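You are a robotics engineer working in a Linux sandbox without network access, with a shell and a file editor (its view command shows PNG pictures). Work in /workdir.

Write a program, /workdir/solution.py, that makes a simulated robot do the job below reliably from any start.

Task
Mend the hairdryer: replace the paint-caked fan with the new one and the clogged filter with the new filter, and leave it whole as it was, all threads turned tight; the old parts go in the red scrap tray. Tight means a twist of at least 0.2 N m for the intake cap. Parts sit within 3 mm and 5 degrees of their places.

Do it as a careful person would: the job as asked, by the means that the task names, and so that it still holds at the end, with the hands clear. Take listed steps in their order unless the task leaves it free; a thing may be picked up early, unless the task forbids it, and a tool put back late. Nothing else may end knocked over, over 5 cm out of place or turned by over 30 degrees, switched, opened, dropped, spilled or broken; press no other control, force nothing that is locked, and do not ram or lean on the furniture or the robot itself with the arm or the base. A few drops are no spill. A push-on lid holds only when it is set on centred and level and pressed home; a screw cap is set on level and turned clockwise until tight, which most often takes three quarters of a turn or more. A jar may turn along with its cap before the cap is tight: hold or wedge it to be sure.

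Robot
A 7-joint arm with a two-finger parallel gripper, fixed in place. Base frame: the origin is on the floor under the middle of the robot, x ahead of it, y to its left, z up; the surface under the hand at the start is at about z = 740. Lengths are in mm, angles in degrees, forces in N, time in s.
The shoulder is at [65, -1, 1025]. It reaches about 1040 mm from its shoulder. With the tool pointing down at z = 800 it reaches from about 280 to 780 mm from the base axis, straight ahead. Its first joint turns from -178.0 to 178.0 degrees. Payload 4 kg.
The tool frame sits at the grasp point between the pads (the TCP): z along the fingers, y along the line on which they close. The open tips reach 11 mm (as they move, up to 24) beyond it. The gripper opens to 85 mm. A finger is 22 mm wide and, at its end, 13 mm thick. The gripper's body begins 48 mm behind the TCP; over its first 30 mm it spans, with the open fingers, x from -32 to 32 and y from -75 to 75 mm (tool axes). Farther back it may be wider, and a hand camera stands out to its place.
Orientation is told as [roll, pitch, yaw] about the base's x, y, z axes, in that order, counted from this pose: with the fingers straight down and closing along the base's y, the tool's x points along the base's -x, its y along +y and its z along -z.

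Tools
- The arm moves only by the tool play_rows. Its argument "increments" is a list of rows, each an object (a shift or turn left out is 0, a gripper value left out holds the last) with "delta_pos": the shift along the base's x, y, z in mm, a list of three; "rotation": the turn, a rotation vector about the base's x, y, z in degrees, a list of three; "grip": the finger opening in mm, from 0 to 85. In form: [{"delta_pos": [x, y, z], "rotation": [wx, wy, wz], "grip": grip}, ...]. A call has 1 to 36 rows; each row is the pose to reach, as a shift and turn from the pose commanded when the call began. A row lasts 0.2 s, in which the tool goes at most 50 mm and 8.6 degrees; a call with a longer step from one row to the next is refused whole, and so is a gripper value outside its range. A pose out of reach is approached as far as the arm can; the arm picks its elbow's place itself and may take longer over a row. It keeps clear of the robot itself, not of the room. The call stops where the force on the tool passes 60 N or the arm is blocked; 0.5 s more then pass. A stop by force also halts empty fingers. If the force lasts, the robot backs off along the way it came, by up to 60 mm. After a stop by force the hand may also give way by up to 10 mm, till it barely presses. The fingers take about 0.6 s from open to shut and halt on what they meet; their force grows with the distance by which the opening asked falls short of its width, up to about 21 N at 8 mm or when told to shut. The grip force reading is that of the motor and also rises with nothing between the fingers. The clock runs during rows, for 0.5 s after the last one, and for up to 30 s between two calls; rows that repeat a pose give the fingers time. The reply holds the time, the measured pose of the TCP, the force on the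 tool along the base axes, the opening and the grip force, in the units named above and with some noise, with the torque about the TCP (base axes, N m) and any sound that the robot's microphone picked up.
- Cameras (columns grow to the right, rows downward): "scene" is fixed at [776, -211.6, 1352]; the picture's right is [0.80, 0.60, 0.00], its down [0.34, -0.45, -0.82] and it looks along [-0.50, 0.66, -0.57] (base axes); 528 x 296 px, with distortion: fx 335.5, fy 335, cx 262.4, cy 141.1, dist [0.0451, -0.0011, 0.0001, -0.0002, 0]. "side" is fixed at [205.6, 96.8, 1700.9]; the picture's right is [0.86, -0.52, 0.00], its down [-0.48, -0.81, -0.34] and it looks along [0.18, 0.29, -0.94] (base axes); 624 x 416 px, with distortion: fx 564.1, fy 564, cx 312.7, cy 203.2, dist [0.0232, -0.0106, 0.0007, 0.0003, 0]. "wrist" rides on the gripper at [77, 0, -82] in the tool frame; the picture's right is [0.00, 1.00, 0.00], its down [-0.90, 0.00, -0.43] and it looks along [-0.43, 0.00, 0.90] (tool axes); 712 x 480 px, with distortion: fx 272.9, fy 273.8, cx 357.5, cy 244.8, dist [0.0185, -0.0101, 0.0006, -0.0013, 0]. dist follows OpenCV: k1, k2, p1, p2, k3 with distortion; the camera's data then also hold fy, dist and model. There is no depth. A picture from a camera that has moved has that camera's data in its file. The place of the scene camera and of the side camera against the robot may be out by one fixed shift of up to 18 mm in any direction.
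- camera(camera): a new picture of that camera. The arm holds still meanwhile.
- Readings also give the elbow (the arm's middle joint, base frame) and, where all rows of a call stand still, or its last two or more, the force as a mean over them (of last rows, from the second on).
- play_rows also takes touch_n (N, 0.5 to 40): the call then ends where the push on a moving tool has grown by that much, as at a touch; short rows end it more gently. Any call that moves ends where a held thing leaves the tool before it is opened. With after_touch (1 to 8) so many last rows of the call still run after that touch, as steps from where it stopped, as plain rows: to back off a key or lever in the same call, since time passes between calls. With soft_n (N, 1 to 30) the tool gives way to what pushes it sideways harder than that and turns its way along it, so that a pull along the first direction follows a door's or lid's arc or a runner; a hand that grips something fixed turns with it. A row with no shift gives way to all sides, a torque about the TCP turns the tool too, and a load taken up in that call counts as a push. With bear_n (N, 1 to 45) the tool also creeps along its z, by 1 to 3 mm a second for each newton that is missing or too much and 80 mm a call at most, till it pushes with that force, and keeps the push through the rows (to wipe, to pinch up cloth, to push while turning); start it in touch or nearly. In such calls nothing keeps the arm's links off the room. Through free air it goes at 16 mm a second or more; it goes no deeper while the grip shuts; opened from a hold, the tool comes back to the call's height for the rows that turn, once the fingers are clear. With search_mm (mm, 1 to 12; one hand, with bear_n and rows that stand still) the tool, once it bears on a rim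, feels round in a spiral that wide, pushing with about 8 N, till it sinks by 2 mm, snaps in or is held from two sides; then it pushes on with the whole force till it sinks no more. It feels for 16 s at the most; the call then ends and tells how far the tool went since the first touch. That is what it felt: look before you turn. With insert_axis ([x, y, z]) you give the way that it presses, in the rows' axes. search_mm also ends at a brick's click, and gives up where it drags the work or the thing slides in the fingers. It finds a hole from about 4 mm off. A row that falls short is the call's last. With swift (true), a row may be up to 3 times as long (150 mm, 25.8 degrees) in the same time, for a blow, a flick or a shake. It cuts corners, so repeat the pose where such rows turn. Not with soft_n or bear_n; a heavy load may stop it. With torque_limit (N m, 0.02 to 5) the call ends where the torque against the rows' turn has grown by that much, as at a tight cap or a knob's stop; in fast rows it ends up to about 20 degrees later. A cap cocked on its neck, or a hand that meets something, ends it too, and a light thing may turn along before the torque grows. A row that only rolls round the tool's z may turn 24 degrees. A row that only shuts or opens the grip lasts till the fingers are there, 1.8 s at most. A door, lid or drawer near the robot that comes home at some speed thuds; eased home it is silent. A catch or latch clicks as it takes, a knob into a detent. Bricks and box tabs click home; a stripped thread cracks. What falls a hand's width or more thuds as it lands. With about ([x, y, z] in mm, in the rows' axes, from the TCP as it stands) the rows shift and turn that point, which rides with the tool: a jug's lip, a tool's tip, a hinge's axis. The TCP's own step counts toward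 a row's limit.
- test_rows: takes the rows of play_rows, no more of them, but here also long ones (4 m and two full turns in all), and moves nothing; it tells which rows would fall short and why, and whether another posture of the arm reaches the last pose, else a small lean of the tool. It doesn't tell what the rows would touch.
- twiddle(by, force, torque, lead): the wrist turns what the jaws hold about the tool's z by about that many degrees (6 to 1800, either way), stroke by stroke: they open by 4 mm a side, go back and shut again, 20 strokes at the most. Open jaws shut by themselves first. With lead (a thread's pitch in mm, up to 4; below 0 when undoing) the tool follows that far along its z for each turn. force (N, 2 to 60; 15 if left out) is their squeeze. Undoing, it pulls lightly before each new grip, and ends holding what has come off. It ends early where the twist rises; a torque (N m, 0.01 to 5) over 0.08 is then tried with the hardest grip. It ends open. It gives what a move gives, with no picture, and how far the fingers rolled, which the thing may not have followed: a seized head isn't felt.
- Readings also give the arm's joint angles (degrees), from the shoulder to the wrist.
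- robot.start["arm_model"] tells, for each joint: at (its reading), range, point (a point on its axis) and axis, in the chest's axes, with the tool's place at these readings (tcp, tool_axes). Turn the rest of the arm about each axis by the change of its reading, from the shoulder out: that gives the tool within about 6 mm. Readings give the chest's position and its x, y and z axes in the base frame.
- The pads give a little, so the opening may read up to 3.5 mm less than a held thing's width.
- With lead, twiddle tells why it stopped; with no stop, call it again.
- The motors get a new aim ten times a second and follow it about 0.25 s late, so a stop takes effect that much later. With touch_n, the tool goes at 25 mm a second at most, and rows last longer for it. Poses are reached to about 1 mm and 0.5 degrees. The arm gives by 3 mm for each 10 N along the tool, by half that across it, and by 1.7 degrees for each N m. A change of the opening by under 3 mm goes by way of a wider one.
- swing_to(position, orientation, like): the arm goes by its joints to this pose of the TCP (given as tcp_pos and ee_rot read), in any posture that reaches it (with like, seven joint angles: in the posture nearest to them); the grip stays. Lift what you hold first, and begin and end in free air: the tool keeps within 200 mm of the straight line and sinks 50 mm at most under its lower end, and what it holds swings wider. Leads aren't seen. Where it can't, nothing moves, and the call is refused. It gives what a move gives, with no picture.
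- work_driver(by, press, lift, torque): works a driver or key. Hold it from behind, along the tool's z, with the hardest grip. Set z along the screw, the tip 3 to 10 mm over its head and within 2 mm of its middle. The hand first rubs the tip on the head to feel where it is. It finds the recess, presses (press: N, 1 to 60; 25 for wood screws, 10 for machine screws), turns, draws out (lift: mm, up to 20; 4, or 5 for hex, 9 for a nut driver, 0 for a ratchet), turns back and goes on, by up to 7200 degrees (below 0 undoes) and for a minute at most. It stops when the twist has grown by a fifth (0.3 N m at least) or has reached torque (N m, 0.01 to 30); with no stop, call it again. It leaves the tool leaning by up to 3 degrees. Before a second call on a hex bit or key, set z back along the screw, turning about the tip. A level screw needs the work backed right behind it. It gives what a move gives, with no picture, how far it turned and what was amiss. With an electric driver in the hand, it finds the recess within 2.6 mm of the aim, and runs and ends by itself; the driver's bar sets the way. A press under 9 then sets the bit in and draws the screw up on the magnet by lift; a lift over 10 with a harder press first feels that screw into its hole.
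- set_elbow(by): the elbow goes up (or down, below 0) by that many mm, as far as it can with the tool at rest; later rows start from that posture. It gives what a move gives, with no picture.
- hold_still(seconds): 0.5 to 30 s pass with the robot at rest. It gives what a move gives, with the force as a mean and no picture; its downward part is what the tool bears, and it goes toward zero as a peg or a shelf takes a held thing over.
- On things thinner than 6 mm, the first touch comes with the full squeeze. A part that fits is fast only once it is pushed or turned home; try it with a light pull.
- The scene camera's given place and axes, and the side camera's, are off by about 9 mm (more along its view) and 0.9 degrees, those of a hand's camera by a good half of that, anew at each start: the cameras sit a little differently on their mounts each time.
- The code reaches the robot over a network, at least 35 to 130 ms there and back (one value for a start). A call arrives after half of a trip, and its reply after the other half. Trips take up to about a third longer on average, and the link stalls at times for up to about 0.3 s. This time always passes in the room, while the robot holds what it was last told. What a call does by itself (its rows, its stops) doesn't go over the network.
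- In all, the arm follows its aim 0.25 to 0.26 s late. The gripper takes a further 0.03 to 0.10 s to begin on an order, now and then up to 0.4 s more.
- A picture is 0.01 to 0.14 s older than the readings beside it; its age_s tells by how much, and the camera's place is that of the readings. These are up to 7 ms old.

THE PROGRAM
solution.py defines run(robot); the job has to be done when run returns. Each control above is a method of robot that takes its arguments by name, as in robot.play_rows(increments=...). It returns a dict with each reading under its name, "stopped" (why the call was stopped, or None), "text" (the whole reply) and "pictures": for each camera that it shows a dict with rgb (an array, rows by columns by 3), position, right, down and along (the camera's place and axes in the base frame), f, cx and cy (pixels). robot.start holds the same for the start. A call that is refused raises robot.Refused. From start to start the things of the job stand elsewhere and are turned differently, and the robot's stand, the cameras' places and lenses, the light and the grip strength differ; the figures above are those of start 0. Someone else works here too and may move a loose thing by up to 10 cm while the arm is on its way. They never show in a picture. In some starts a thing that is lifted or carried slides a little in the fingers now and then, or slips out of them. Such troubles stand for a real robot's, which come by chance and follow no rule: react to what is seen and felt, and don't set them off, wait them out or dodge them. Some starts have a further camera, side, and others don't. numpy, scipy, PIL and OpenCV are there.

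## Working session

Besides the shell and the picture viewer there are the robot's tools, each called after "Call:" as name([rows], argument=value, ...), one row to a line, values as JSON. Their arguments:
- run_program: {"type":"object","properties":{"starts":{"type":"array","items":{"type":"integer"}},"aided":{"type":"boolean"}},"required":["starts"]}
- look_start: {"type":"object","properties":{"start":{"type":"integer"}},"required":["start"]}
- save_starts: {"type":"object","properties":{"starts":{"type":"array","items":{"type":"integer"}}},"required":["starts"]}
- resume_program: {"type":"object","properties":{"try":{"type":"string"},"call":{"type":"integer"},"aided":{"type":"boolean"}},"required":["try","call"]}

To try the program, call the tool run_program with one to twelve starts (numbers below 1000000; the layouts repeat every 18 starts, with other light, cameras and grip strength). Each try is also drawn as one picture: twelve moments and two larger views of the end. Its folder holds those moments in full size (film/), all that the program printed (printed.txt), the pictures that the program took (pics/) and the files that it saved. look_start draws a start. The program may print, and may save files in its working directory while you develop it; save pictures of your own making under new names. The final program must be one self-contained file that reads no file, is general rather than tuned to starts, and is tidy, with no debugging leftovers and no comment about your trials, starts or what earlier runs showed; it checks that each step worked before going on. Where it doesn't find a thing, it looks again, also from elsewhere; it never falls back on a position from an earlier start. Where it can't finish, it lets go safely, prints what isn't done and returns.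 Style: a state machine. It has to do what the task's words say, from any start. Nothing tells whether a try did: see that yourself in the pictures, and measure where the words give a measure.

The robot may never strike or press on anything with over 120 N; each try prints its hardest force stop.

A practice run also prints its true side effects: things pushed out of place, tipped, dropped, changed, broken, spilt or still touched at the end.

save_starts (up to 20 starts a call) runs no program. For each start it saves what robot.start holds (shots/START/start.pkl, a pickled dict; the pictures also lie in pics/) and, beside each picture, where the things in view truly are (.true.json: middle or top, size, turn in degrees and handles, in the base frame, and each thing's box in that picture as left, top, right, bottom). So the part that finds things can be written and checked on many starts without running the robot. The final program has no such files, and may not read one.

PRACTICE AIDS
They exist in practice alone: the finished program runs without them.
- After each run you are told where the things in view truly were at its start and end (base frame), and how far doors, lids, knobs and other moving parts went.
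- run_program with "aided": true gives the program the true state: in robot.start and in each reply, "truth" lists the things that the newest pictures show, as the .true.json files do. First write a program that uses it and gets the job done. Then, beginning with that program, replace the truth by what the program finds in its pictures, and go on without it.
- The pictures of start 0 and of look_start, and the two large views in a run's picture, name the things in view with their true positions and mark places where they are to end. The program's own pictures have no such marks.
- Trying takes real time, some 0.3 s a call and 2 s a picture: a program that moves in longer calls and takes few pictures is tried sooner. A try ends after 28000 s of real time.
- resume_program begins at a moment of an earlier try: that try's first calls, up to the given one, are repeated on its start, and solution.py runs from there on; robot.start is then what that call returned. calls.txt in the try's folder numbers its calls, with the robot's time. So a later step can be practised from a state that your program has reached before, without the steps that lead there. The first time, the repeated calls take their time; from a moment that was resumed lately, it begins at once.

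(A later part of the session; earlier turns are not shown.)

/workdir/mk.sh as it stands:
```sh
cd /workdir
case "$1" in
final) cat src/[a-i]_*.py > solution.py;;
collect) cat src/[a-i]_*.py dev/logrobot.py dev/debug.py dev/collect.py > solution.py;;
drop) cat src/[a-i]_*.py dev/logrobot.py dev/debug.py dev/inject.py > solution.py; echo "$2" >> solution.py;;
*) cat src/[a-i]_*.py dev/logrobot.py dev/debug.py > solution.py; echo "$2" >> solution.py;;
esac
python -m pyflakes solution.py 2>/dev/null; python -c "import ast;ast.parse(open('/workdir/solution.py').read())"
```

```bash
cd /workdir; cat src/g_find.py src/h_bench.py
```

```text
# ---------------------------------------------------------------- searching pictures

class Plan:
    """A level square seen from above, onto which pictures are laid."""

    def __init__(self, middle, half, cell):
        steps = np.arange(-half, half + cell, cell)
        self.cell = cell
        self.points = np.stack([*np.meshgrid(steps, steps), np.zeros((len(steps),) * 2)], axis=-1) + middle

    def lay(self, views, measure):
        """The mean of a measure of colour over the views, and how many of them show each cell."""
        total, count = 0.0, 0.0
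        for view in views:
            pixels = view.project(self.points).astype(np.float32)
            free = np.ones(view.rgb.shape[:2], np.float32)
            for outline in view.blind:
                cv2.fillConvexPoly(free, np.round(outline.corners).astype(np.int32), 0.0)
            shown = cv2.remap(free, pixels, None, cv2.INTER_NEAREST) * (view.frame.local(self.points)[..., 2] > 50)
            total = total + shown * cv2.remap(measure(view.smooth + 8).astype(np.float32), pixels, None, cv2.INTER_LINEAR)
            count = count + shown
        return total / np.maximum(count, 1), count

    def around(self, values, inner, outer):
        """The mean over a ring round each cell."""
        reach = int(outer / self.cell) + 1
        distance = np.hypot(*np.mgrid[-reach:reach + 1, -reach:reach + 1]) * self.cell
        ring = ((distance >= inner) & (distance <= outer)).astype(np.float32)
        return cv2.filter2D(values.astype(np.float32), -1, ring / ring.sum(), borderType=cv2.BORDER_CONSTANT)

    def peaks(self, values, least, count, apart):
        values, found = values.copy(), []
        while len(found) < count and values.max() > least:
            found.append(self.points.reshape(-1, 3)[values.argmax()])
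            values[np.linalg.norm(self.points - found[-1], axis=-1) < apart] = least
        return found


def is_green(rgb):
    return (rgb[..., 1] > 1.17 * rgb[..., 0]) & (rgb[..., 1] > 1.06 * rgb[..., 2])


def is_red(rgb):
    return rgb[..., 0] > 1.7 * np.maximum(rgb[..., 1], rgb[..., 2])


def is_purple(rgb):
    return (rgb[..., 2] > 1.4 * rgb[..., 1]) & (rgb[..., 0] > 1.1 * rgb[..., 1])


def is_wood(rgb):
    warmth = rgb[..., 0] / rgb[..., 2]
    return (warmth > 1.17) & (warmth < 2.0) & (rgb[..., 1] < rgb[..., 0]) & (rgb[..., 1] > rgb[..., 2])


def find_holder(views):
    """The green holder with the purple dryer over it, roughly; None if the views don't show it."""
    low, high = Plan(UP * (TABLE + 25), 1000, 8), Plan(UP * (TABLE + 105), 1000, 8)
    green = low.around(low.lay(views, is_green)[0], 0, 80)
    purple = high.around(high.lay(views, is_purple)[0], 0, 90)
    found = low.peaks(green * (purple > 0.02), 0.08, 1, 100)
    return found[0] if found else None


def spots(views, colour, middle, half, radius, count):
    """Places at the middle's height where a patch of about this radius stands out in this colour."""
    plan = Plan(middle, half, 2.5)
    values, seen = plan.lay(views, lambda rgb: np.log(rgb) @ np.float32(colour))
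    weights = seen / len(views)
    inner, outer = (plan.around(weights, *ring) for ring in ((0, 0.85 * radius), (1.3 * radius, 1.9 * radius)))
    contrast = (plan.around(values * weights, 0, 0.85 * radius) / np.maximum(inner, 1e-3)
                - plan.around(values * weights, 1.3 * radius, 1.9 * radius) / np.maximum(outer, 1e-3))
    return plan.peaks(contrast * np.sqrt(np.maximum(inner, 0)) * (outer > 0.1), 0.04, count, 1.5 * radius)


def find_dryer(views, holder):
    """The closed dryer's frame, from the rings of its cap and then from its handle."""
    top = UP * (TABLE + BOARD_THICKNESS + DRYER_HEIGHT + CAP.top)
    guesses = [Frame.standing(spot - UP * CAP.top) for spot in spots(views, DARK, holder * [1, 1, 0] + top, 130, CAP.radius, 2)]
    cap = fit_shape(CAP_SHAPE, views, guesses, [4, 4, 3, 2, 2, 0.01], tries=8, reach=5) if guesses else None
    if cap is None or cap.score < 0.48:
        raise Trouble("the dryer's cap was not found")
    purple = [sum(np.mean(is_purple(sample(view.smooth, view.project(cap.frame.spun(spin).points(
        block((35, 75), (-8, 8), (-50, -38))))))) for view in views) for spin in range(0, 360, 5)]
    guess = cap.frame.spun(5 * int(np.argmax(purple)))
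    return fit_shape(CAP_SHAPE + BODY_SHAPE, views, [guess], [1, 1, 1, 1, 1, 8], reach=2).frame


def find_tray(views, middle, floor):
    """The red tray's frame, at its underside and with y along its length; None if it isn't seen."""
    plan = Plan(np.array([*middle[:2], floor + 15]), 480, 3)
    red = cv2.morphologyEx(np.uint8(plan.lay(views, is_red)[0] > 0.45), cv2.MORPH_CLOSE, np.ones((5, 5), np.uint8))
    count, labels, stats, _ = cv2.connectedComponentsWithStats(red)
    fits = []
    for label in 1 + np.flatnonzero(stats[1:, cv2.CC_STAT_AREA] * plan.cell ** 2 > 4000):
        centre, _, angle = cv2.minAreaRect(np.float32(plan.points[labels == label][:, :2]))
        guesses = [Frame.standing([*centre, floor], UP, angle + quarter) for quarter in (0, 90)]
        fits.append(fit_shape(TRAY_SHAPE, views, guesses, [20, 20, 0.5, 0.1, 0.1, 10], reach=14))
    best = max(fits, key=lambda fit: fit.score, default=None)
    return best.frame if best and best.score > 0.35 else None


def find_wall(points, dryer):
    """The corners of a sloping or upright panel beside the work, from spots that stand high; None if there is none."""
    distance = np.linalg.norm((points - dryer.pos)[:, :2], axis=1)
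    points = points[(points[:, 2] > TABLE + 35) & (points[:, 2] < TABLE + 400) & (distance > 150) & (distance < 550)]
    if len(points) < 20:
        return None
    triples = points[np.random.default_rng(0).integers(len(points), size=(400, 3))]
    normals = np.cross(triples[:, 1] - triples[:, 0], triples[:, 2] - triples[:, 0])
    lengths = np.linalg.norm(normals, axis=1, keepdims=True)
    near = np.abs(np.einsum("tpi,ti->tp", points - triples[:, :1], normals)) < 3 * lengths
    near &= np.abs(normals[:, 2:]) < 0.9 * lengths
    points = points[near[near.sum(axis=1).argmax()]]
    if len(points) < 20:
        return None
    middle = points.mean(axis=0)
    normal = np.linalg.svd(points - middle, full_matrices=False)[2][2]
    across = unit(np.cross(normal, UP))
    slope = unit(UP - normal * normal[2])
    frame = Frame(middle, np.column_stack([across, slope, np.cross(across, slope)]))
    local = frame.local(points)
    sides = ((local[:, 0].min() - 35, local[:, 0].max() + 35), ((TABLE - middle[2]) / slope[2], local[:, 1].max() + 130))
    return frame.points(block(*sides, (0, 0), 8.0))


# ---------------------------------------------------------------- the hand's camera

class HandCamera:
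    def __init__(self, robot, arm):
        self.robot, self.arm = robot, arm
        self.mount = arm.tool.inverse() @ View(robot.start["pictures"]["wrist"]).given
        self.correction = ORIGIN

    def look(self):
        view = View(self.robot.camera(camera="wrist")["pictures"]["wrist"])
        view.reading, view.opening = self.arm.tool.shifted(-self.arm.bias), self.arm.opening
        return self.place(view)

    def place(self, view):
        view.frame, view.tool = view.given @ self.correction, view.given @ self.mount.inverse()
        view.blind = []
        view.blind = view.behind(view.tool.points(solid) for solid in hand_solids(view.opening)).blind
        return view

    def calibrate(self, views):
        """Finds how the camera really sits, and ties the arm's readings to it. Returns spots in the room."""
        self.correction, points = calibrate(views)
        system = np.vstack([np.hstack([view.reading.axes, np.eye(3, 2)]) for view in views])
        found = np.linalg.lstsq(system, np.concatenate([v.given.pos - v.reading.pos for v in views]), rcond=None)[0]
        axes = Rotation.from_matrix([view.reading.axes.T @ view.given.axes for view in views]).mean().as_matrix()
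        self.mount = Frame(found[:3], axes)
        self.arm.shift_frame(np.append(found[3:], 0))
        for view in views:
            self.place(view)
        return points


# ---------------------------------------------------------------- what is known of the bench

class Bench:
    def __init__(self, views, points, holder):
        self.dryer = find_dryer(views, holder)
        self.floor = self.dryer.pos[2] - DRYER_HEIGHT
        self.wall = find_wall(points, self.dryer)
        self.shaft_spin = 0.0
        self.dryer_views = []
        self.cap = Part("intake cap", CAP, CAP_SHAPE, DARK)
        self.new_filter = Part("new filter", FILTER, FILTER_SHAPE, PALE)
        self.old_filter = Part("clogged filter", FILTER, CLOGGED_SHAPE, COOL, scrap=True)
        self.new_fan = Part("new fan", FAN, fan_shape(YELLOW), YELLOW)
        self.old_fan = Part("paint-caked fan", FAN, fan_shape(DARK), DARK, scrap=True)
        self.parts = [self.cap, self.new_filter, self.old_filter, self.new_fan, self.old_fan]   # outermost first
        for part in (self.cap, self.old_filter, self.old_fan):
            part.pose = self.seat(part)

        past = [self.past_dryer(view) for view in views]
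        self.tray = find_tray(past, self.dryer.pos, self.floor)
        if self.tray is None:
            raise Trouble("the scrap tray was not found")
        self.board = Plan(np.array([*self.dryer.pos[:2], self.floor]), 400, 4)
        wood = cv2.medianBlur(np.uint8(self.board.lay(past, is_wood)[0] > 0.5), 5)
        self.free_radius = cv2.distanceTransform(wood, cv2.DIST_L2, 5) * self.board.cell
        for part in (self.new_fan, self.new_filter):
            if not self.find_standing(part, views[-3:]):
                self.find_standing(part, views[:-3])

    # -- where things are

    def seat(self, part):
        return self.dryer.along(part.kind.seat).spun(self.shaft_spin)

    def height_over_seat(self, part, pose):
        return self.seat(part).local(pose.pos)[2]

    def on_dryer(self, part):
        if part.pose is None:
            return False
        x, y, z = self.dryer.local(part.pose.pos)
        return np.hypot(x, y) < 25 and z > -20

    def outermost(self):
        return next(filter(self.on_dryer, self.parts), None)

    def seated(self, part):
        if part.pose is None:
            return False
        x, y, z = self.seat(part).local(part.pose.pos)
        return np.hypot(x, y) < 2.5 and abs(z) < part.kind.slack and angle_between(part.pose.z, self.dryer.z) < 4

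    def in_tray(self, part):
        if part.pose is None:
            return False
        x, y, z = np.abs(self.tray.local(part.pose.pos))
        return x < 42 and y < 67 and z < 34

    def done(self, part):
        return self.in_tray(part) if part.scrap else part.fitted

    def taken(self, place, but):
        """Tells whether another part is known to be at this place."""
        return any(part is not but and part.pose is not None and norm(part.pose.pos - place) < part.kind.radius
                   for part in self.parts)

    def obstacles(self, but):
        points = [self.dryer.points(BODY_BULK), self.tray.points(TRAY_BULK)]
        points += [part.bulk for part in self.parts if part is not but and part.pose is not None]
        points += [] if self.wall is None else [self.wall]
        return cKDTree(np.vstack(points))

    def free_spots(self, part):
        """Places on the board where the part can stand, each with a cost."""
        places, free = self.board.points[::4, ::4].reshape(-1, 3), self.free_radius[::4, ::4].ravel()
        places, free = places[free > part.kind.radius], free[free > part.kind.radius]
        gaps = self.obstacles(part).query(places + UP * part.kind.foot)[0] - part.kind.radius
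        costs = (0.6 * np.maximum(50 - gaps, 0) + 0.5 * np.maximum(part.kind.radius + 18 - free, 0)
                 + 0.03 * np.linalg.norm(places[:, :2], axis=1) + 0.02 * np.linalg.norm(places - self.dryer.pos, axis=1))
        return [(places[i], costs[i]) for i in np.argsort(costs) if gaps[i] > 8][:16]

    def tray_spots(self, part):
        """Places in the tray where the part can stand, each with a cost. The ends come first, to leave room for another."""
        places = self.tray.points(box(range(-20, 21, 10), range(-50, 51, 10), [4]))
        gaps = self.obstacles(part).query(places + UP * (part.kind.foot - 6))[0] - part.kind.radius
        costs = 0.5 * np.maximum(14 - gaps, 0) + 0.7 * np.maximum(30 - np.abs(self.tray.local(places)[:, 1]), 0)
        return [(places[i], costs[i]) for i in np.argsort(costs) if gaps[i] > 3][:20]

    # -- keeping that up to date from pictures; each method tells whether it saw its thing

    def past_dryer(self, view):
        """The view without what the dryer, its holder and the panel behind them cover."""
        solids = [self.dryer.points(box(*sides)) for sides in BODY_BOXES] + [self.dryer.points(drum(30, -105, 25))]
        if self.wall is not None:
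            solids.append(self.wall[self.wall[:, 2] > TABLE + 45])
        return view.behind(solids)

    def believe(self, part, fit, least=SURE):
        sure = fit is not None and fit.score >= least and not self.taken(fit.frame.pos, part)
        if sure:
            part.pose = fit.frame
        return sure

    def follow(self, part, views, leeway=(4, 4, 3, 8, 8)):
        """Fits a loose part near where it was."""
        views = [self.past_dryer(view) for view in views]
        return self.believe(part, fit_shape(part.shape, views, [part.pose], [*leeway, part.kind.spin_leeway], tries=6, reach=5))

    def likely_places(self, part, views):
        """Places on the bench where the views show a patch of the part's size and colour."""
        middle = np.array([*self.dryer.pos[:2], self.floor + part.kind.foot])
        found = spots([self.past_dryer(view) for view in views], part.colour, middle, 560, part.kind.radius, 8)
        return [spot - UP * part.kind.foot for spot in found if not self.taken(spot, part)]

    def find_standing(self, part, views):
        """Looks all over the bench for a loose part that stands upright."""
        past = [self.past_dryer(view) for view in views]
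        leeway = [6, 6, 1.5, 10, 10, part.kind.spin_leeway]
        fits = [fit_shape(part.shape, past, part.stances(place)[:1], leeway, tries=6, reach=6)
                for place in self.likely_places(part, views)]
        return self.believe(part, max(fits, key=lambda fit: fit.score, default=None), SURE_AT_FIRST_SIGHT)

    def best_stance(self, part, views, place, tries):
        """The best fit of a loose part at this place, however it lies."""
        views = [self.past_dryer(view) for view in views]
        fits = [fit_shape(part.shape, views, [stance], [5, 5, 5, 12, 12, part.kind.spin_leeway], tries, reach=7)
                for stance in part.stances(place)]
        return max(fits, key=lambda fit: fit.evidence)

    def fit_on_seat(self, part, views):
        return fit_shape(part.shape, views, [self.seat(part)], [1.5, 1.5, 3, 1.5, 1.5, part.kind.spin_leeway], tries=8, reach=3)

    def find_on_dryer(self, part, views):
        """Fits a part on the dryer: on its seat, caught above it, or askew. No filter is there while a fan shows."""
        if any(other is not part and self.on_dryer(other) for other in self.parts[:self.parts.index(part)]):
            return False
        if part.kind is FILTER and any(self.fit_on_seat(fan, views).score >= SURE_AT_FIRST_SIGHT
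                                       for fan in (self.new_fan, self.old_fan) if self.on_dryer(fan)):
            return False
        best = self.fit_on_seat(part, views)
        if best.score < CLEAR:
            higher = [self.seat(part).along(height) for height in np.arange(5, part.kind.entry + 2, 6)]
            fit = fit_shape(part.shape, views, higher, [5, 5, 3, 18, 18, part.kind.spin_leeway], tries=10, reach=5)
            best = fit if fit.score > best.score + 0.08 else best
        if best.score >= SURE_AT_FIRST_SIGHT:
            part.pose = best.frame
        return best.score >= SURE_AT_FIRST_SIGHT

    def follow_tray(self, view):
        views = [self.past_dryer(view)]
        fit = fit_shape(TRAY_SHAPE, views, [self.tray], [5, 5, 0.3, 0.1, 0.1, 3], reach=6)
        found = fit.frame if fit.score > 0.4 and fit.count > 60 else find_tray(views, self.dryer.pos, self.floor)
        self.tray = found or self.tray
        return found is not None

    def dryer_shape(self):
        """The dryer as it is now, with its outermost part."""
        part = self.outermost()
        if part is None:
            return BODY_SHAPE
        if part in (self.cap, self.new_filter) and self.seated(part):
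            return raised(part.shape, part.kind.seat) + BODY_SHAPE
        pose = self.dryer.inverse() @ part.pose
        return [Layer([pose.points(solid * 1.1) for solid in part.solids], shows=False)] + BODY_SHAPE

    def follow_dryer(self, view):
        """Measures the dryer anew, in this view and the last ones since it was touched."""
        shape, close = self.dryer_shape(), [2, 2, 0.3, 0.3, 0.3, 1.5]
        fit = fit_shape(shape, [view], [self.dryer], close, tries=3, reach=3)
        for spread, tries in ((0, 12), (108, 1)):
            if fit.score < 0.5:
                steps = np.arange(-spread, spread + 1, 12)
                guesses = [self.dryer.shifted(shift) for shift in box(steps, steps, [0])]
                fit = fit_shape(shape, [view], guesses, [8, 8, 1, 1, 1, 10], tries, reach=8)
        if fit.score < 0.5 or fit.count < 80:
            return False
        if norm(fit.frame.pos - self.dryer.pos) > 2:
            self.dryer_views = []
        self.dryer_views = self.dryer_views[-2:] + [view]
        found = fit_shape(shape, self.dryer_views, [fit.frame], close, reach=1.5).frame
        for part in list(filter(self.on_dryer, self.parts)):
            part.pose = found @ self.dryer.inverse() @ part.pose
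        self.dryer = found
        return True


# ---------------------------------------------------------------- choosing the hand's poses

@dataclass(frozen=True)
class Option:
    tool: Frame
    opening: float
    cost: float
    width: float = 0.0      # of what the fingers are to close on


def rated(arm, bench, part, options):
    """Those options that the arm can reach with room round the hand, on the way down too, and their whole costs."""
    obstacles, now = bench.obstacles(part), arm.wrist_turn(arm.aim)
    for option in options:
        tool = option.tool
        spare, wrist = arm.spare_reach(tool.shifted(UP * 45)), arm.wrist_turn(tool)
        if (angle_between(tool.z, -UP) > MOST_LEAN + 3 or spare < 6 or abs(wrist) > arm.WRIST_TURN
                or arm.wrist_bend(tool) > arm.WRIST_BEND):
            continue
        balls = hand_balls(option.opening)
        centres = tool.points(balls[:, :3])
        way_down = centres + UP * np.arange(0, 121, 30)[:, None, None]
        gap = np.min(obstacles.query(way_down, distance_upper_bound=70)[0] - balls[:, 3])
        over_floor = np.min(centres[:, 2] - balls[:, 3]) - bench.floor
        if gap > 0 and over_floor > -7:
            yield option, (option.cost + 0.08 * max(20 - gap, 0) ** 2 + max(5 - over_floor, 0) + 0.5 * max(20 - spare, 0)
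                           + 0.02 * abs(wrist - now) + 0.1 * max(abs(wrist) - 130, 0))


def close_looks(arm, place, side):
    """Poses whose camera looks down at the place slantwise, from about this side."""
    for height, aside in itertools.product((120, 170, 230), (0, 25, -25)):
        axes = turn(UP * (side + aside)) @ TOOL_DOWN
        tool = Frame(place + UP * height + axes[:, 0] * (0.6 * (height - CAMERA_PLACE[2]) - CAMERA_PLACE[0]), axes)
        yield Option(arm.within_reach(tool.shifted(UP * 45), place).shifted(-UP * 45), 85, 0.1 * (height + abs(aside)))


def grasps(part, leans):
    """Ways to close the fingers across a standing part, with the tool leaning about the line on which they close."""
    kind = part.kind
    for spin, lean, (margin, cost) in itertools.product(range(0, 360, 15), leans, ((22, 0), (12, 5))):
        depth = kind.depth + 11 * np.sin(np.radians(abs(lean)))
        tool = Frame(part.pose.along(kind.hold).pos, part.pose.spun(spin).axes @ turn(Y * lean) @ TOOL_DOWN).along(-depth)
        looks_along_axis = angle_between(tool.points(CAMERA_PLACE) - part.pose.pos, part.pose.z) < 24
        yield Option(tool, kind.width + margin, cost + 0.5 * abs(lean) + 8 * looks_along_axis, kind.width)


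def righting_grasps(part):
    """Ways to close the fingers across a fallen part, with the tool leaning as far as it can towards the part's top."""
    kind = part.kind
    ways = range(0, 360, 15) if angle_between(part.pose.z, -UP) < 15 else [heading(part.pose.z)]
    for way, lean, flip, (margin, cost) in itertools.product(ways, np.linspace(MOST_LEAN, -MOST_LEAN / 2, 10), (0, 180),
                                                             ((22, 0), (12, 5))):
        axes = turn(UP * way) @ turn(Y * lean) @ turn(UP * flip) @ TOOL_DOWN
        tool = Frame(part.pose.along(kind.waist).pos, axes).along(9 - finger_reach(kind.girth))
        yield Option(tool, kind.girth + margin, cost + MOST_LEAN - lean + 0.05 * flip, kind.girth)


def slant(held):
    """How far a held part's axis is turned from the tool's, about the line on which the fingers close."""
    return float(np.degrees(np.arctan2(held.z[0], -held.z[2])))


def placings(part, held, opening, places):
    """Ways to set the held part down at one of the places: upright, or as nearly so as the tool's lean allows."""
    for lean in {np.clip(slant(held), -most, most) for most in (MOST_LEAN, 35, 15)}:
        tilt = slant(held) - lean
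        as_if_upright = Frame(held.pos, turn(Y * tilt) @ held.axes).inverse()
        for (place, cost), spin in itertools.product(places, range(0, 360, 20)):
            tool = Frame.standing(place, UP, spin) @ as_if_upright
            yield Option(tool.shifted(UP * (place[2] - part.lowest(tool @ held))), opening, cost + 2 * abs(tilt))
```

```bash
cd /workdir; ls dev; ls runs/022_start130 runs/021_start124; cat dev/debug.py dev/logrobot.py dev/v2.py dev/collect.py dev/inject.py dev/st.sh; du -sh runs
```

```text
aided.py
bias.py
collect.py
data.py
debug.py
e1.py
e2.py
e3.py
e4.py
e5.py
e6.py
e7.py
inject.py
lib.py
lib2.py
logrobot.py
mont.py
probe.py
replay.py
shapefit.py
sl.sh
slides.py
st.sh
t10.py
t11.py
t12.py
t13.py
t14.py
t15.py
t16.py
t17.py
t2.py
t20.py
t3.py
t4.py
t5.py
t6.py
t7.py
t8.py
t9.py
t_cal.py
v.py
v2.py
w.py
runs/021_start124:
calls.txt
film.png
log.txt
printed.txt
replies.pkl
solution.py

runs/022_start130:
calls.txt
film.png
log.txt
printed.txt
replies.pkl
solution.py


# ---- development instrumentation
import time as _t
INJECT=None
def run(robot):
    robot=LogRobot(robot); log=robot.log
    np.set_printoptions(precision=1,suppress=True,linewidth=200)
    R=Repair(robot); g=globals(); fs=g['fit_shape']
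    def names(shape):
        b=R.bench
        if shape is TRAY_SHAPE: return 'tray'
        for p in (b.parts if b else []):
            if shape is p.shape: return p.name
        return 'dryer' if shape[-1] is BODY_SHAPE[-1] else '?'
    def show(w,n,f,nv):
        t=robot.truth.get(n)
        log('    fit',w,n,'v%d'%nv,'%.2f'%f.score,f.count,f.frame.pos,'tilt %.1f/%.0f'%(angle_between(f.frame.z,UP),heading(f.frame.z)),'ch',f.change,('TRUE %s %s'%(t['centre'],t['tilt']) if t and 'centre' in t else ''))
    def fit_logged(shape,views,*a,**k):
        f=fs(shape,views,*a,**k); w=_stack()
        if w!='best_stance' and (f.score>.3 or w!='find_standing'): show(w,names(shape),f,len(views))
        return f
    def _stack():
        import sys; f=sys._getframe(2)
        while f.f_code.co_name.startswith('<'): f=f.f_back
        return f.f_code.co_name
    g['fit_shape']=fit_logged
    bs=Bench.best_stance
    def bs2(b,part,views,*a,**k):
        f=bs(b,part,views,*a,**k)
        if f.score>.3 or len(views)>1: show('stance',part.name,f,len(views))
        return f
    Bench.best_stance=bs2
    for st in State:
        if st is State.DONE: continue
        def wrapit(fn,name):
            def w():
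                robot.tag=name+(' '+R.part.name if R.part else ''); log('==',robot.tag,'call',robot.n,'cpu %.0f'%_t.process_time())
                try:
                    if INJECT: INJECT(R,name,log)
                    return fn()
                except BaseException as e:
                    if hasattr(e,'state'): return e.state
                    log('!! ',repr(e)[:300])
                    if not isinstance(e,Trouble):
                        import traceback; log(traceback.format_exc())
                    raise
            return w
        setattr(R,st.name.lower(),wrapit(getattr(R,st.name.lower()),st.name))
    hs=Bench.height_over_seat
    def h2(b,part,p):
        h=hs(b,part,p); t=f'{h:.1f} off {b.seat(part).local(p.pos)[:2]}'
        if t!=getattr(b,'_t',0): log('    height',t)
        b._t=t; return h
    Bench.height_over_seat=h2
    rs=Arm.rim_side
    def rs2(a,*k):
        v=rs(a,*k); log('    side',v,R.bench.dryer.local(R.bench.dryer.pos+v)[:2]); return v
    Arm.rim_side=rs2
    try: R.run()
    finally: print('calls',robot.n,'pics',len(robot.index),'t',R.arm.reply['clock'],'cpu %.0f'%_t.process_time())
import pickle as _pk, time as _time
class LogRobot:
    """development wrapper: logs every call and indexes the pictures"""
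    def __init__(s,r):
        s._r=r; s.start=r.start; s.Refused=r.Refused; s.n=0; s.truth={}; s.tag=''; s.index=[]; s.seen=set(); s.f=open('log.txt','w'); s.all=open('replies.pkl','wb'); s._save('start',{},r.start)
        s._keep(r.start,'start')
    def _save(s,name,k,rep):
        if isinstance(rep,dict): rep={a:({c:{x:y for x,y in p.items() if x!='rgb'} for c,p in b.items()} if a=='pictures' and b else b) for a,b in rep.items()}
        _pk.dump((name,k,rep),s.all); s.all.flush()
    def log(s,*a): print(*a,file=s.f,flush=True)
    def _keep(s,rep,name):
        for t in rep.get('truth') or []: s.truth[t['name']]=t
        if 'tcp_pos' in rep: s.last={k:v for k,v in rep.items() if k not in('pictures','truth')}
        if 'truth' in rep: s.seen={t['name'] for t in rep['truth']}
        if rep.get('pictures'):
            s.index.append({'last':getattr(s,'last',None),'call':s.n,'tag':s.tag,'rep':{k:v for k,v in rep.items() if k!='pictures'},'pics':{c:{k:v for k,v in p.items() if k!='rgb'} for c,p in rep['pictures'].items()}})
            pass
    def __getattr__(s,name):
        fn=getattr(s._r,name)
        def call(**k):
            try: rep=fn(**k)
            except s.Refused as e: s.log('REFUSED',name,e); s._save(name,k,str(e)); raise
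            s.n+=1; s._keep(rep,name); s._save(name,k,rep)
            extra=[l for l in rep['text'].split('\n') if not l.startswith(('clock','tcp_pos','ee_rot','force:','wrist_torque','gripper_width','finger_force','joint angles','elbow','chest','joints allow','taken','mean force'))]
            arg={a:(len(b) if a=='increments' else b) for a,b in k.items()}
            if name=='camera': s.log(s.n,'CAM',k['camera'],len(s.index)-1,s.tag)
            elif 'tcp_pos' in rep: s.log(s.n,name[:4],str(list(arg.values()) if name=='play_rows' and len(arg)==1 else arg).replace('increments','n'),f"t={rep['clock']} p={rep['tcp_pos']} r={rep['ee_rot']} F={rep.get('mean force',rep['force'])} w={rep['gripper_width']} j4={rep['joint angles'][3]} j7={rep['joint angles'][6]}",' | '.join(e[:260] for e in extra))
            else: s.log(s.n,name,rep['text'])
            return rep
        return call
from replay import *
def views_of(run,upto=13):
    """all wrist views of a run, calibrated by its survey"""
    R,rob=replay(run,12)
    if R.bench is None: R,rob=replay(run,13)
    out=[]; truth={}; n=0; last=None
    for name,a,r in replies(run):
        if not isinstance(r,dict): continue
        for t in r.get('truth') or []: truth[t['name']]=t
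        if 'gripper_width' in r: last=r
        if name!='start': n+=1
        if name=='camera' and 'wrist' in r['pictures']: out.append((n,r,last['gripper_width'],dict(truth),{t['name'] for t in r.get('truth') or []}))
    def get(i):
        n,r,w,t,seen=out[i]; v=View(withrgb(r)['pictures']['wrist']); v.opening=w; v.n=n; v.truth=t; v.seen=seen
        return R.camera.place(v)
    return R,out,get


# ---- development data collection: lets every part fall, then takes pictures of where each came to lie
def INJECT(R,state,log):
    b=R.bench; arm=R.arm; robot=R.robot
    if state in('CARRY','SET_DOWN'):
        part=R.part
        rng=np.random.default_rng(int(abs(b.dryer.pos[0])*1000)+len(R.given_up))
        spots_=b.free_spots(part); place=spots_[rng.integers(len(spots_))][0]
        if part.scrap and rng.random()<.6: place=b.dryer.pos*[1,1,0]+(b.tray.pos-b.dryer.pos)*[1,1,0]*rng.uniform(.1,1.1)+UP*b.floor
        height=rng.uniform(70,240)
        if norm((place-b.dryer.pos)[:2])<170: height=240
        R.travel(Frame(place,arm.aim.axes)); arm.move(arm.within_reach(Frame(place+UP*height,turn(level(rng.uniform(0,360))*rng.uniform(0,25))@arm.aim.axes)))
        arm.grip(min(85,R.width+15)); arm.rest(2); R.held=None; R.rise()
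        log('## dropped',part.name,height); R.given_up.append(part); part.pose=None
        R.camera.look(); t=robot.truth.get(part.name)
        if t and t['centre'][2]<860: part.pose=Frame.standing(t['centre'])
        R._n=getattr(R,'_n',0)+1
        if R._n<5:
            R.part=[b.old_filter,b.old_fan,b.new_filter,b.new_fan][R._n-1]; R.place=Place.BOARD
            if R.part.pose is not None: raise _Next(State.LOCATE)
        log('## looks'); R.part=None
        for pose in SEARCH_POSES:
            try: R.look_from(*pose)
            except Trouble as e: log('##',e); arm.aim=arm.tool
        for part in b.parts:
            t=robot.truth.get(part.name)
            if t and t['centre'][2]>700:
                log('## close',part.name,t); part.pose=None; R.part=part
                try: R.look_closely(np.array(t['centre']))
                except Trouble as e: log('##',e); arm.aim=arm.tool
                part.pose=Frame.standing(t['centre'])
        raise _Next(State.DONE)
class _Next(BaseException):
    def __init__(s,state): s.state=state


# ---- development fault injection: lets each part fall once
_dropped=set()
def INJECT(R,state,log):
    if state in('CARRY','SET_DOWN') and R.part not in _dropped and R.part.name in DROP_PARTS and not (state=='SET_DOWN' and R.part is R.bench.cap):
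        _dropped.add(R.part); arm=R.arm; b=R.bench
        rng=np.random.default_rng(int(abs(b.dryer.pos[0])*100)+len(_dropped))
        place=b.free_spots(R.part)[0][0]
        height,lean=rng.uniform(*DROP_HEIGHT),rng.uniform(*DROP_LEAN)
        bearing=arm.bearing(place)
        tool=Frame(place+UP*height,turn(level(bearing-90+rng.uniform(-40,40))*lean)@turn(UP*(bearing-180+rng.uniform(-60,60)))@TOOL_DOWN)
        R.travel(tool); arm.move(arm.within_reach(tool)); arm.grip(min(85,R.width+15)); arm.rest(.5); arm.grip(0)
        log('## dropped from',height,lean)
        raise Trouble('injected drop')
for d in /workdir/runs/$1*; do echo "$(basename $d): $(grep '^==\|^!!' $d/log.txt | awk '{printf "%s ",($1=="!!")?"!!":$2}' | sed 's/FIND_BENCH SURVEY NEXT_STEP //; s/LOCATE GRASP UNSCREW LIFT SET_DOWN VERIFY NEXT_STEP/./; s/LOCATE GRASP LIFT SET_DOWN VERIFY NEXT_STEP/./g; s/LOCATE GRASP LIFT CARRY ALIGN LOWER \(TIGHTEN \)*VERIFY NEXT_STEP/+/g; s/LOCATE GRASP LIFT/LGL/g; s/NEXT_STEP/>/g; s/FINAL_CHECK REPORT/end/')"; done
199M	runs
```

```bash
cd /workdir; sh mk.sh; cp -r src /workdir/dev/src_v2a; cat dev/replay.py dev/bias.py dev/slides.py dev/sl.sh; nproc; free -g
```

```text
"""offline replay of a logged run: R,rob=replay(run,upto_call)"""
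import pickle,glob,os,cv2,numpy as np,sys
from data import sheet,label
G={'__name__':'sol'}
import types; _m=types.ModuleType('sol'); sys.modules['sol']=_m; G=_m.__dict__
exec(compile(''.join(open(f).read() for f in sorted(glob.glob('/workdir/src/[a-i]_*.py'))),'sol','exec'),G)
globals().update({k:v for k,v in G.items() if not k.startswith('__')})
np.set_printoptions(precision=2,suppress=True,linewidth=200)
class Stop(BaseException): pass
class Refused(Exception): pass
def rundir(run): return glob.glob(f'/workdir/runs/{run}*')[0]
def replies(run):
    d=rundir(run); f=open(d+'/replies.pkl','rb'); out=[]
    while True:
        try: out.append(pickle.load(f))
        except EOFError: break
    files={c:sorted(glob.glob(f'{d}/pics/*_{c}.png'),key=lambda f:int(os.path.basename(f).split('_')[0])) for c in('wrist','scene','side')}
    k={c:0 for c in files}
    for n,a,r in out:
        if isinstance(r,dict):
            for c,p in (r.get('pictures') or {}).items(): p['file']=files[c][k[c]] if k[c]<len(files[c]) else None; k[c]+=1
    return out
def withrgb(r):
    for p in (r.get('pictures') or {}).values():
        if 'rgb' not in p: p['rgb']=cv2.imread(p['file'])[:,:,::-1].copy()
    return r
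class Replay:
    Refused=Refused
    def __init__(s,run,upto):
        s.L=replies(run); s.start=withrgb(s.L[0][2]); s.i=0; s.n=0; s.upto=upto; s.truth={}
    def __getattr__(s,name):
        def call(**k):
            if s.n>=s.upto or s.i+1>=len(s.L): raise Stop()
            s.i+=1; n,a,r=s.L[s.i]
            if n!=name: print('diverged at',s.n,n,name); raise Stop()
            if isinstance(r,str): raise Refused(r)
            s.n+=1
            for t in r.get('truth') or []: s.truth[t['name']]=t
            return withrgb(r)
        return call
def replay(run,upto):
    rob=Replay(run,upto); R=Repair(rob); R.views=[]
    lk=R.camera.look
    def look():
        v=lk(); v.n=rob.n; v.truth=dict(rob.truth); R.views.append(v); return v
    R.camera.look=look
    try: R.run()
    except Stop: pass
    return R,rob
def crop(v,c,half,out=260):
    p=v.project(c); s=half*v.focal[0]/norm(c-v.frame.pos)*1.1; k=out/(2*s)
    M=np.array([[k,0,out/2-k*p[0]],[0,k,out/2-k*p[1]]])
    return cv2.warpAffine(v.rgb,M,(out,out),flags=cv2.INTER_CUBIC),M
def draw(v,layers,F,half,out=300,c=None,gain=1):
    im,M=crop(v,F.pos if c is None else c,half,out); im=np.clip(im*float(gain),0,255).astype(np.uint8)
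    P,N,Cu=visible_edges(layers,F,v,2.5)
    if len(P):
        px=v.project(F.points(P)); o,cl=nearest_edges(v,px,N,Cu,1.8)
        for p,ok in zip(px@M[:,:2].T+M[:,2],cl*np.exp(-o**2)): cv2.circle(im,tuple(np.round(p*8).astype(int)),8,(0,255,0) if ok>.4 else (255,0,0),-1,cv2.LINE_AA,3)
    return im
def blind(v):
    im=v.rgb.copy()
    for o in v.blind: cv2.polylines(im,[np.round(o.corners).astype(np.int32)],True,(0,255,255),1)
    return im
def collect(run,upto=9999):
    """replays a run and returns all its fit_shape calls"""
    rob=Replay(run,upto); R=Repair(rob); fs=G['fit_shape']; out=[]
    def name(shape):
        if shape is TRAY_SHAPE: return 'tray'
        if shape is CAP_SHAPE: return 'intake cap'
        if shape is FILTER_SHAPE: return 'new filter'
        for p in (R.bench.parts if R.bench else []):
            if shape is p.shape: return p.name
        return 'dryer' if shape[-1] is BODY_SHAPE[-1] else 'new fan'
    def rec(shape,views,*a,**k):
        f=fs(shape,views,*a,**k); fr=sys._getframe(1)
        while fr.f_code.co_name.startswith('<'): fr=fr.f_back
        out.append(dict(run=run,n=rob.n,name=name(shape),where=fr.f_code.co_name,shape=shape,views=list(views),a=a,k=k,fit=f,truth=rob.truth.get(name(shape)))); return f
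    G['fit_shape']=rec
    try: R.run()
    except Stop: pass
    G['fit_shape']=fs
    return out,R
from replay import *
import re,sys
rows=[]
for d in sorted(sum([glob.glob(f'/workdir/runs/{p}*') for p in sys.argv[1:]],[])):
    run=os.path.basename(d); L=[x for x in replies(run) if isinstance(x[2],dict)]; lines=open(d+'/log.txt').read().split('\n'); st='';n=0; held=None
    for i,l in enumerate(lines):
        if l.startswith('=='): st=l.split()[1]; part=' '.join(l.split()[2:4]); k=0
        m=re.match(r'(\d+) CAM',l)
        if m: n=int(m.group(1)); held=None; k+=1 if st else 0
        if st not in('FIT_IN','ALIGN') or k!=2: continue
        m=re.search(r'fit (look_with_part|follow_dryer) .* v(\d) (\S+) \d+ \[(.*?)\] tilt (\S+)/(\S+)',l)
        if not m: continue
        p=np.array(m.group(4).split(),float)
        if m.group(1)=='look_with_part': held=p; continue
        if 'fit' in lines[i+1][:8]: continue
        T={t['name']:np.array(t['centre']) for t in L[n][2]['truth'] if 'centre' in t}
        Tall={}
        for x in L[:n+1]:
            for t in x[2].get('truth') or []:
                if 'centre' in t: Tall[t['name']]=np.array(t['centre'])
        inner={'intake cap':'new filter','new filter':'new fan'}.get(part)
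        if inner is None or part not in T or inner not in T or held is None: continue
        r=[x[2] for x in L[:n+1] if 'ee_rot' in x[2]][-1]
        A=Rotation.from_euler('xyz',r['ee_rot'],degrees=True).as_matrix()@TOOL_DOWN; ex=unit(A[:,0]*[1,1,0]); ey=np.cross(UP,ex)
        eh=held-T[part]; ed=p+UP*2.4-T[inner]; e=eh-ed
        rows.append((part,e@ex,e@ey,e[2],eh[2],ed[2],angle_between(A[:,2],-UP)))
for part in('new filter','intake cap'):
    a=np.array([r[1:] for r in rows if r[0]==part and r[-1]<8]); print(part,len(a),'mean',a.mean(0),'std',a.std(0))
import sys,re,glob
for d in sorted(glob.glob('/workdir/runs/'+sys.argv[1]+'*')):
    out=[]
    try: L=open(d+'/log.txt').read().split('\n')
    except: continue
    for l in L:
        if 'look_with_part' in l:
            m=re.search(r'look_with_part (.*) v1 (\S+) \d+ .*ch \[(.*?)\]',l)
            if m:
                c=[float(x) for x in m.group(3).split()]
                if max(abs(c[0]),abs(c[2]))>2.8 or abs(c[4])>4 or float(m.group(2))<.5: out.append(f"{m.group(1)[:9]} s{m.group(2)} x{c[0]} z{c[2]} ry{c[4]}")
        if 'left the' in l or 'leaves the' in l: out.append(l[-80:])
    if out: print(d[14:],out[:6])
# show log: sl.sh run 'start pattern' nlines
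grep -v ' CAM ' /workdir/runs/$1/log.txt | grep -m1 -A$3 -- "$2" | sed 's/stopped: stopped in row/STOP/; s/the force on the tool changed by as much as was asked.*/touch/; s/, /,/g' | cut -c1-170
2
               total        used        free      shared  buff/cache   available
Mem:               3           0           3           0           0           3
Swap:              0           0           0
```

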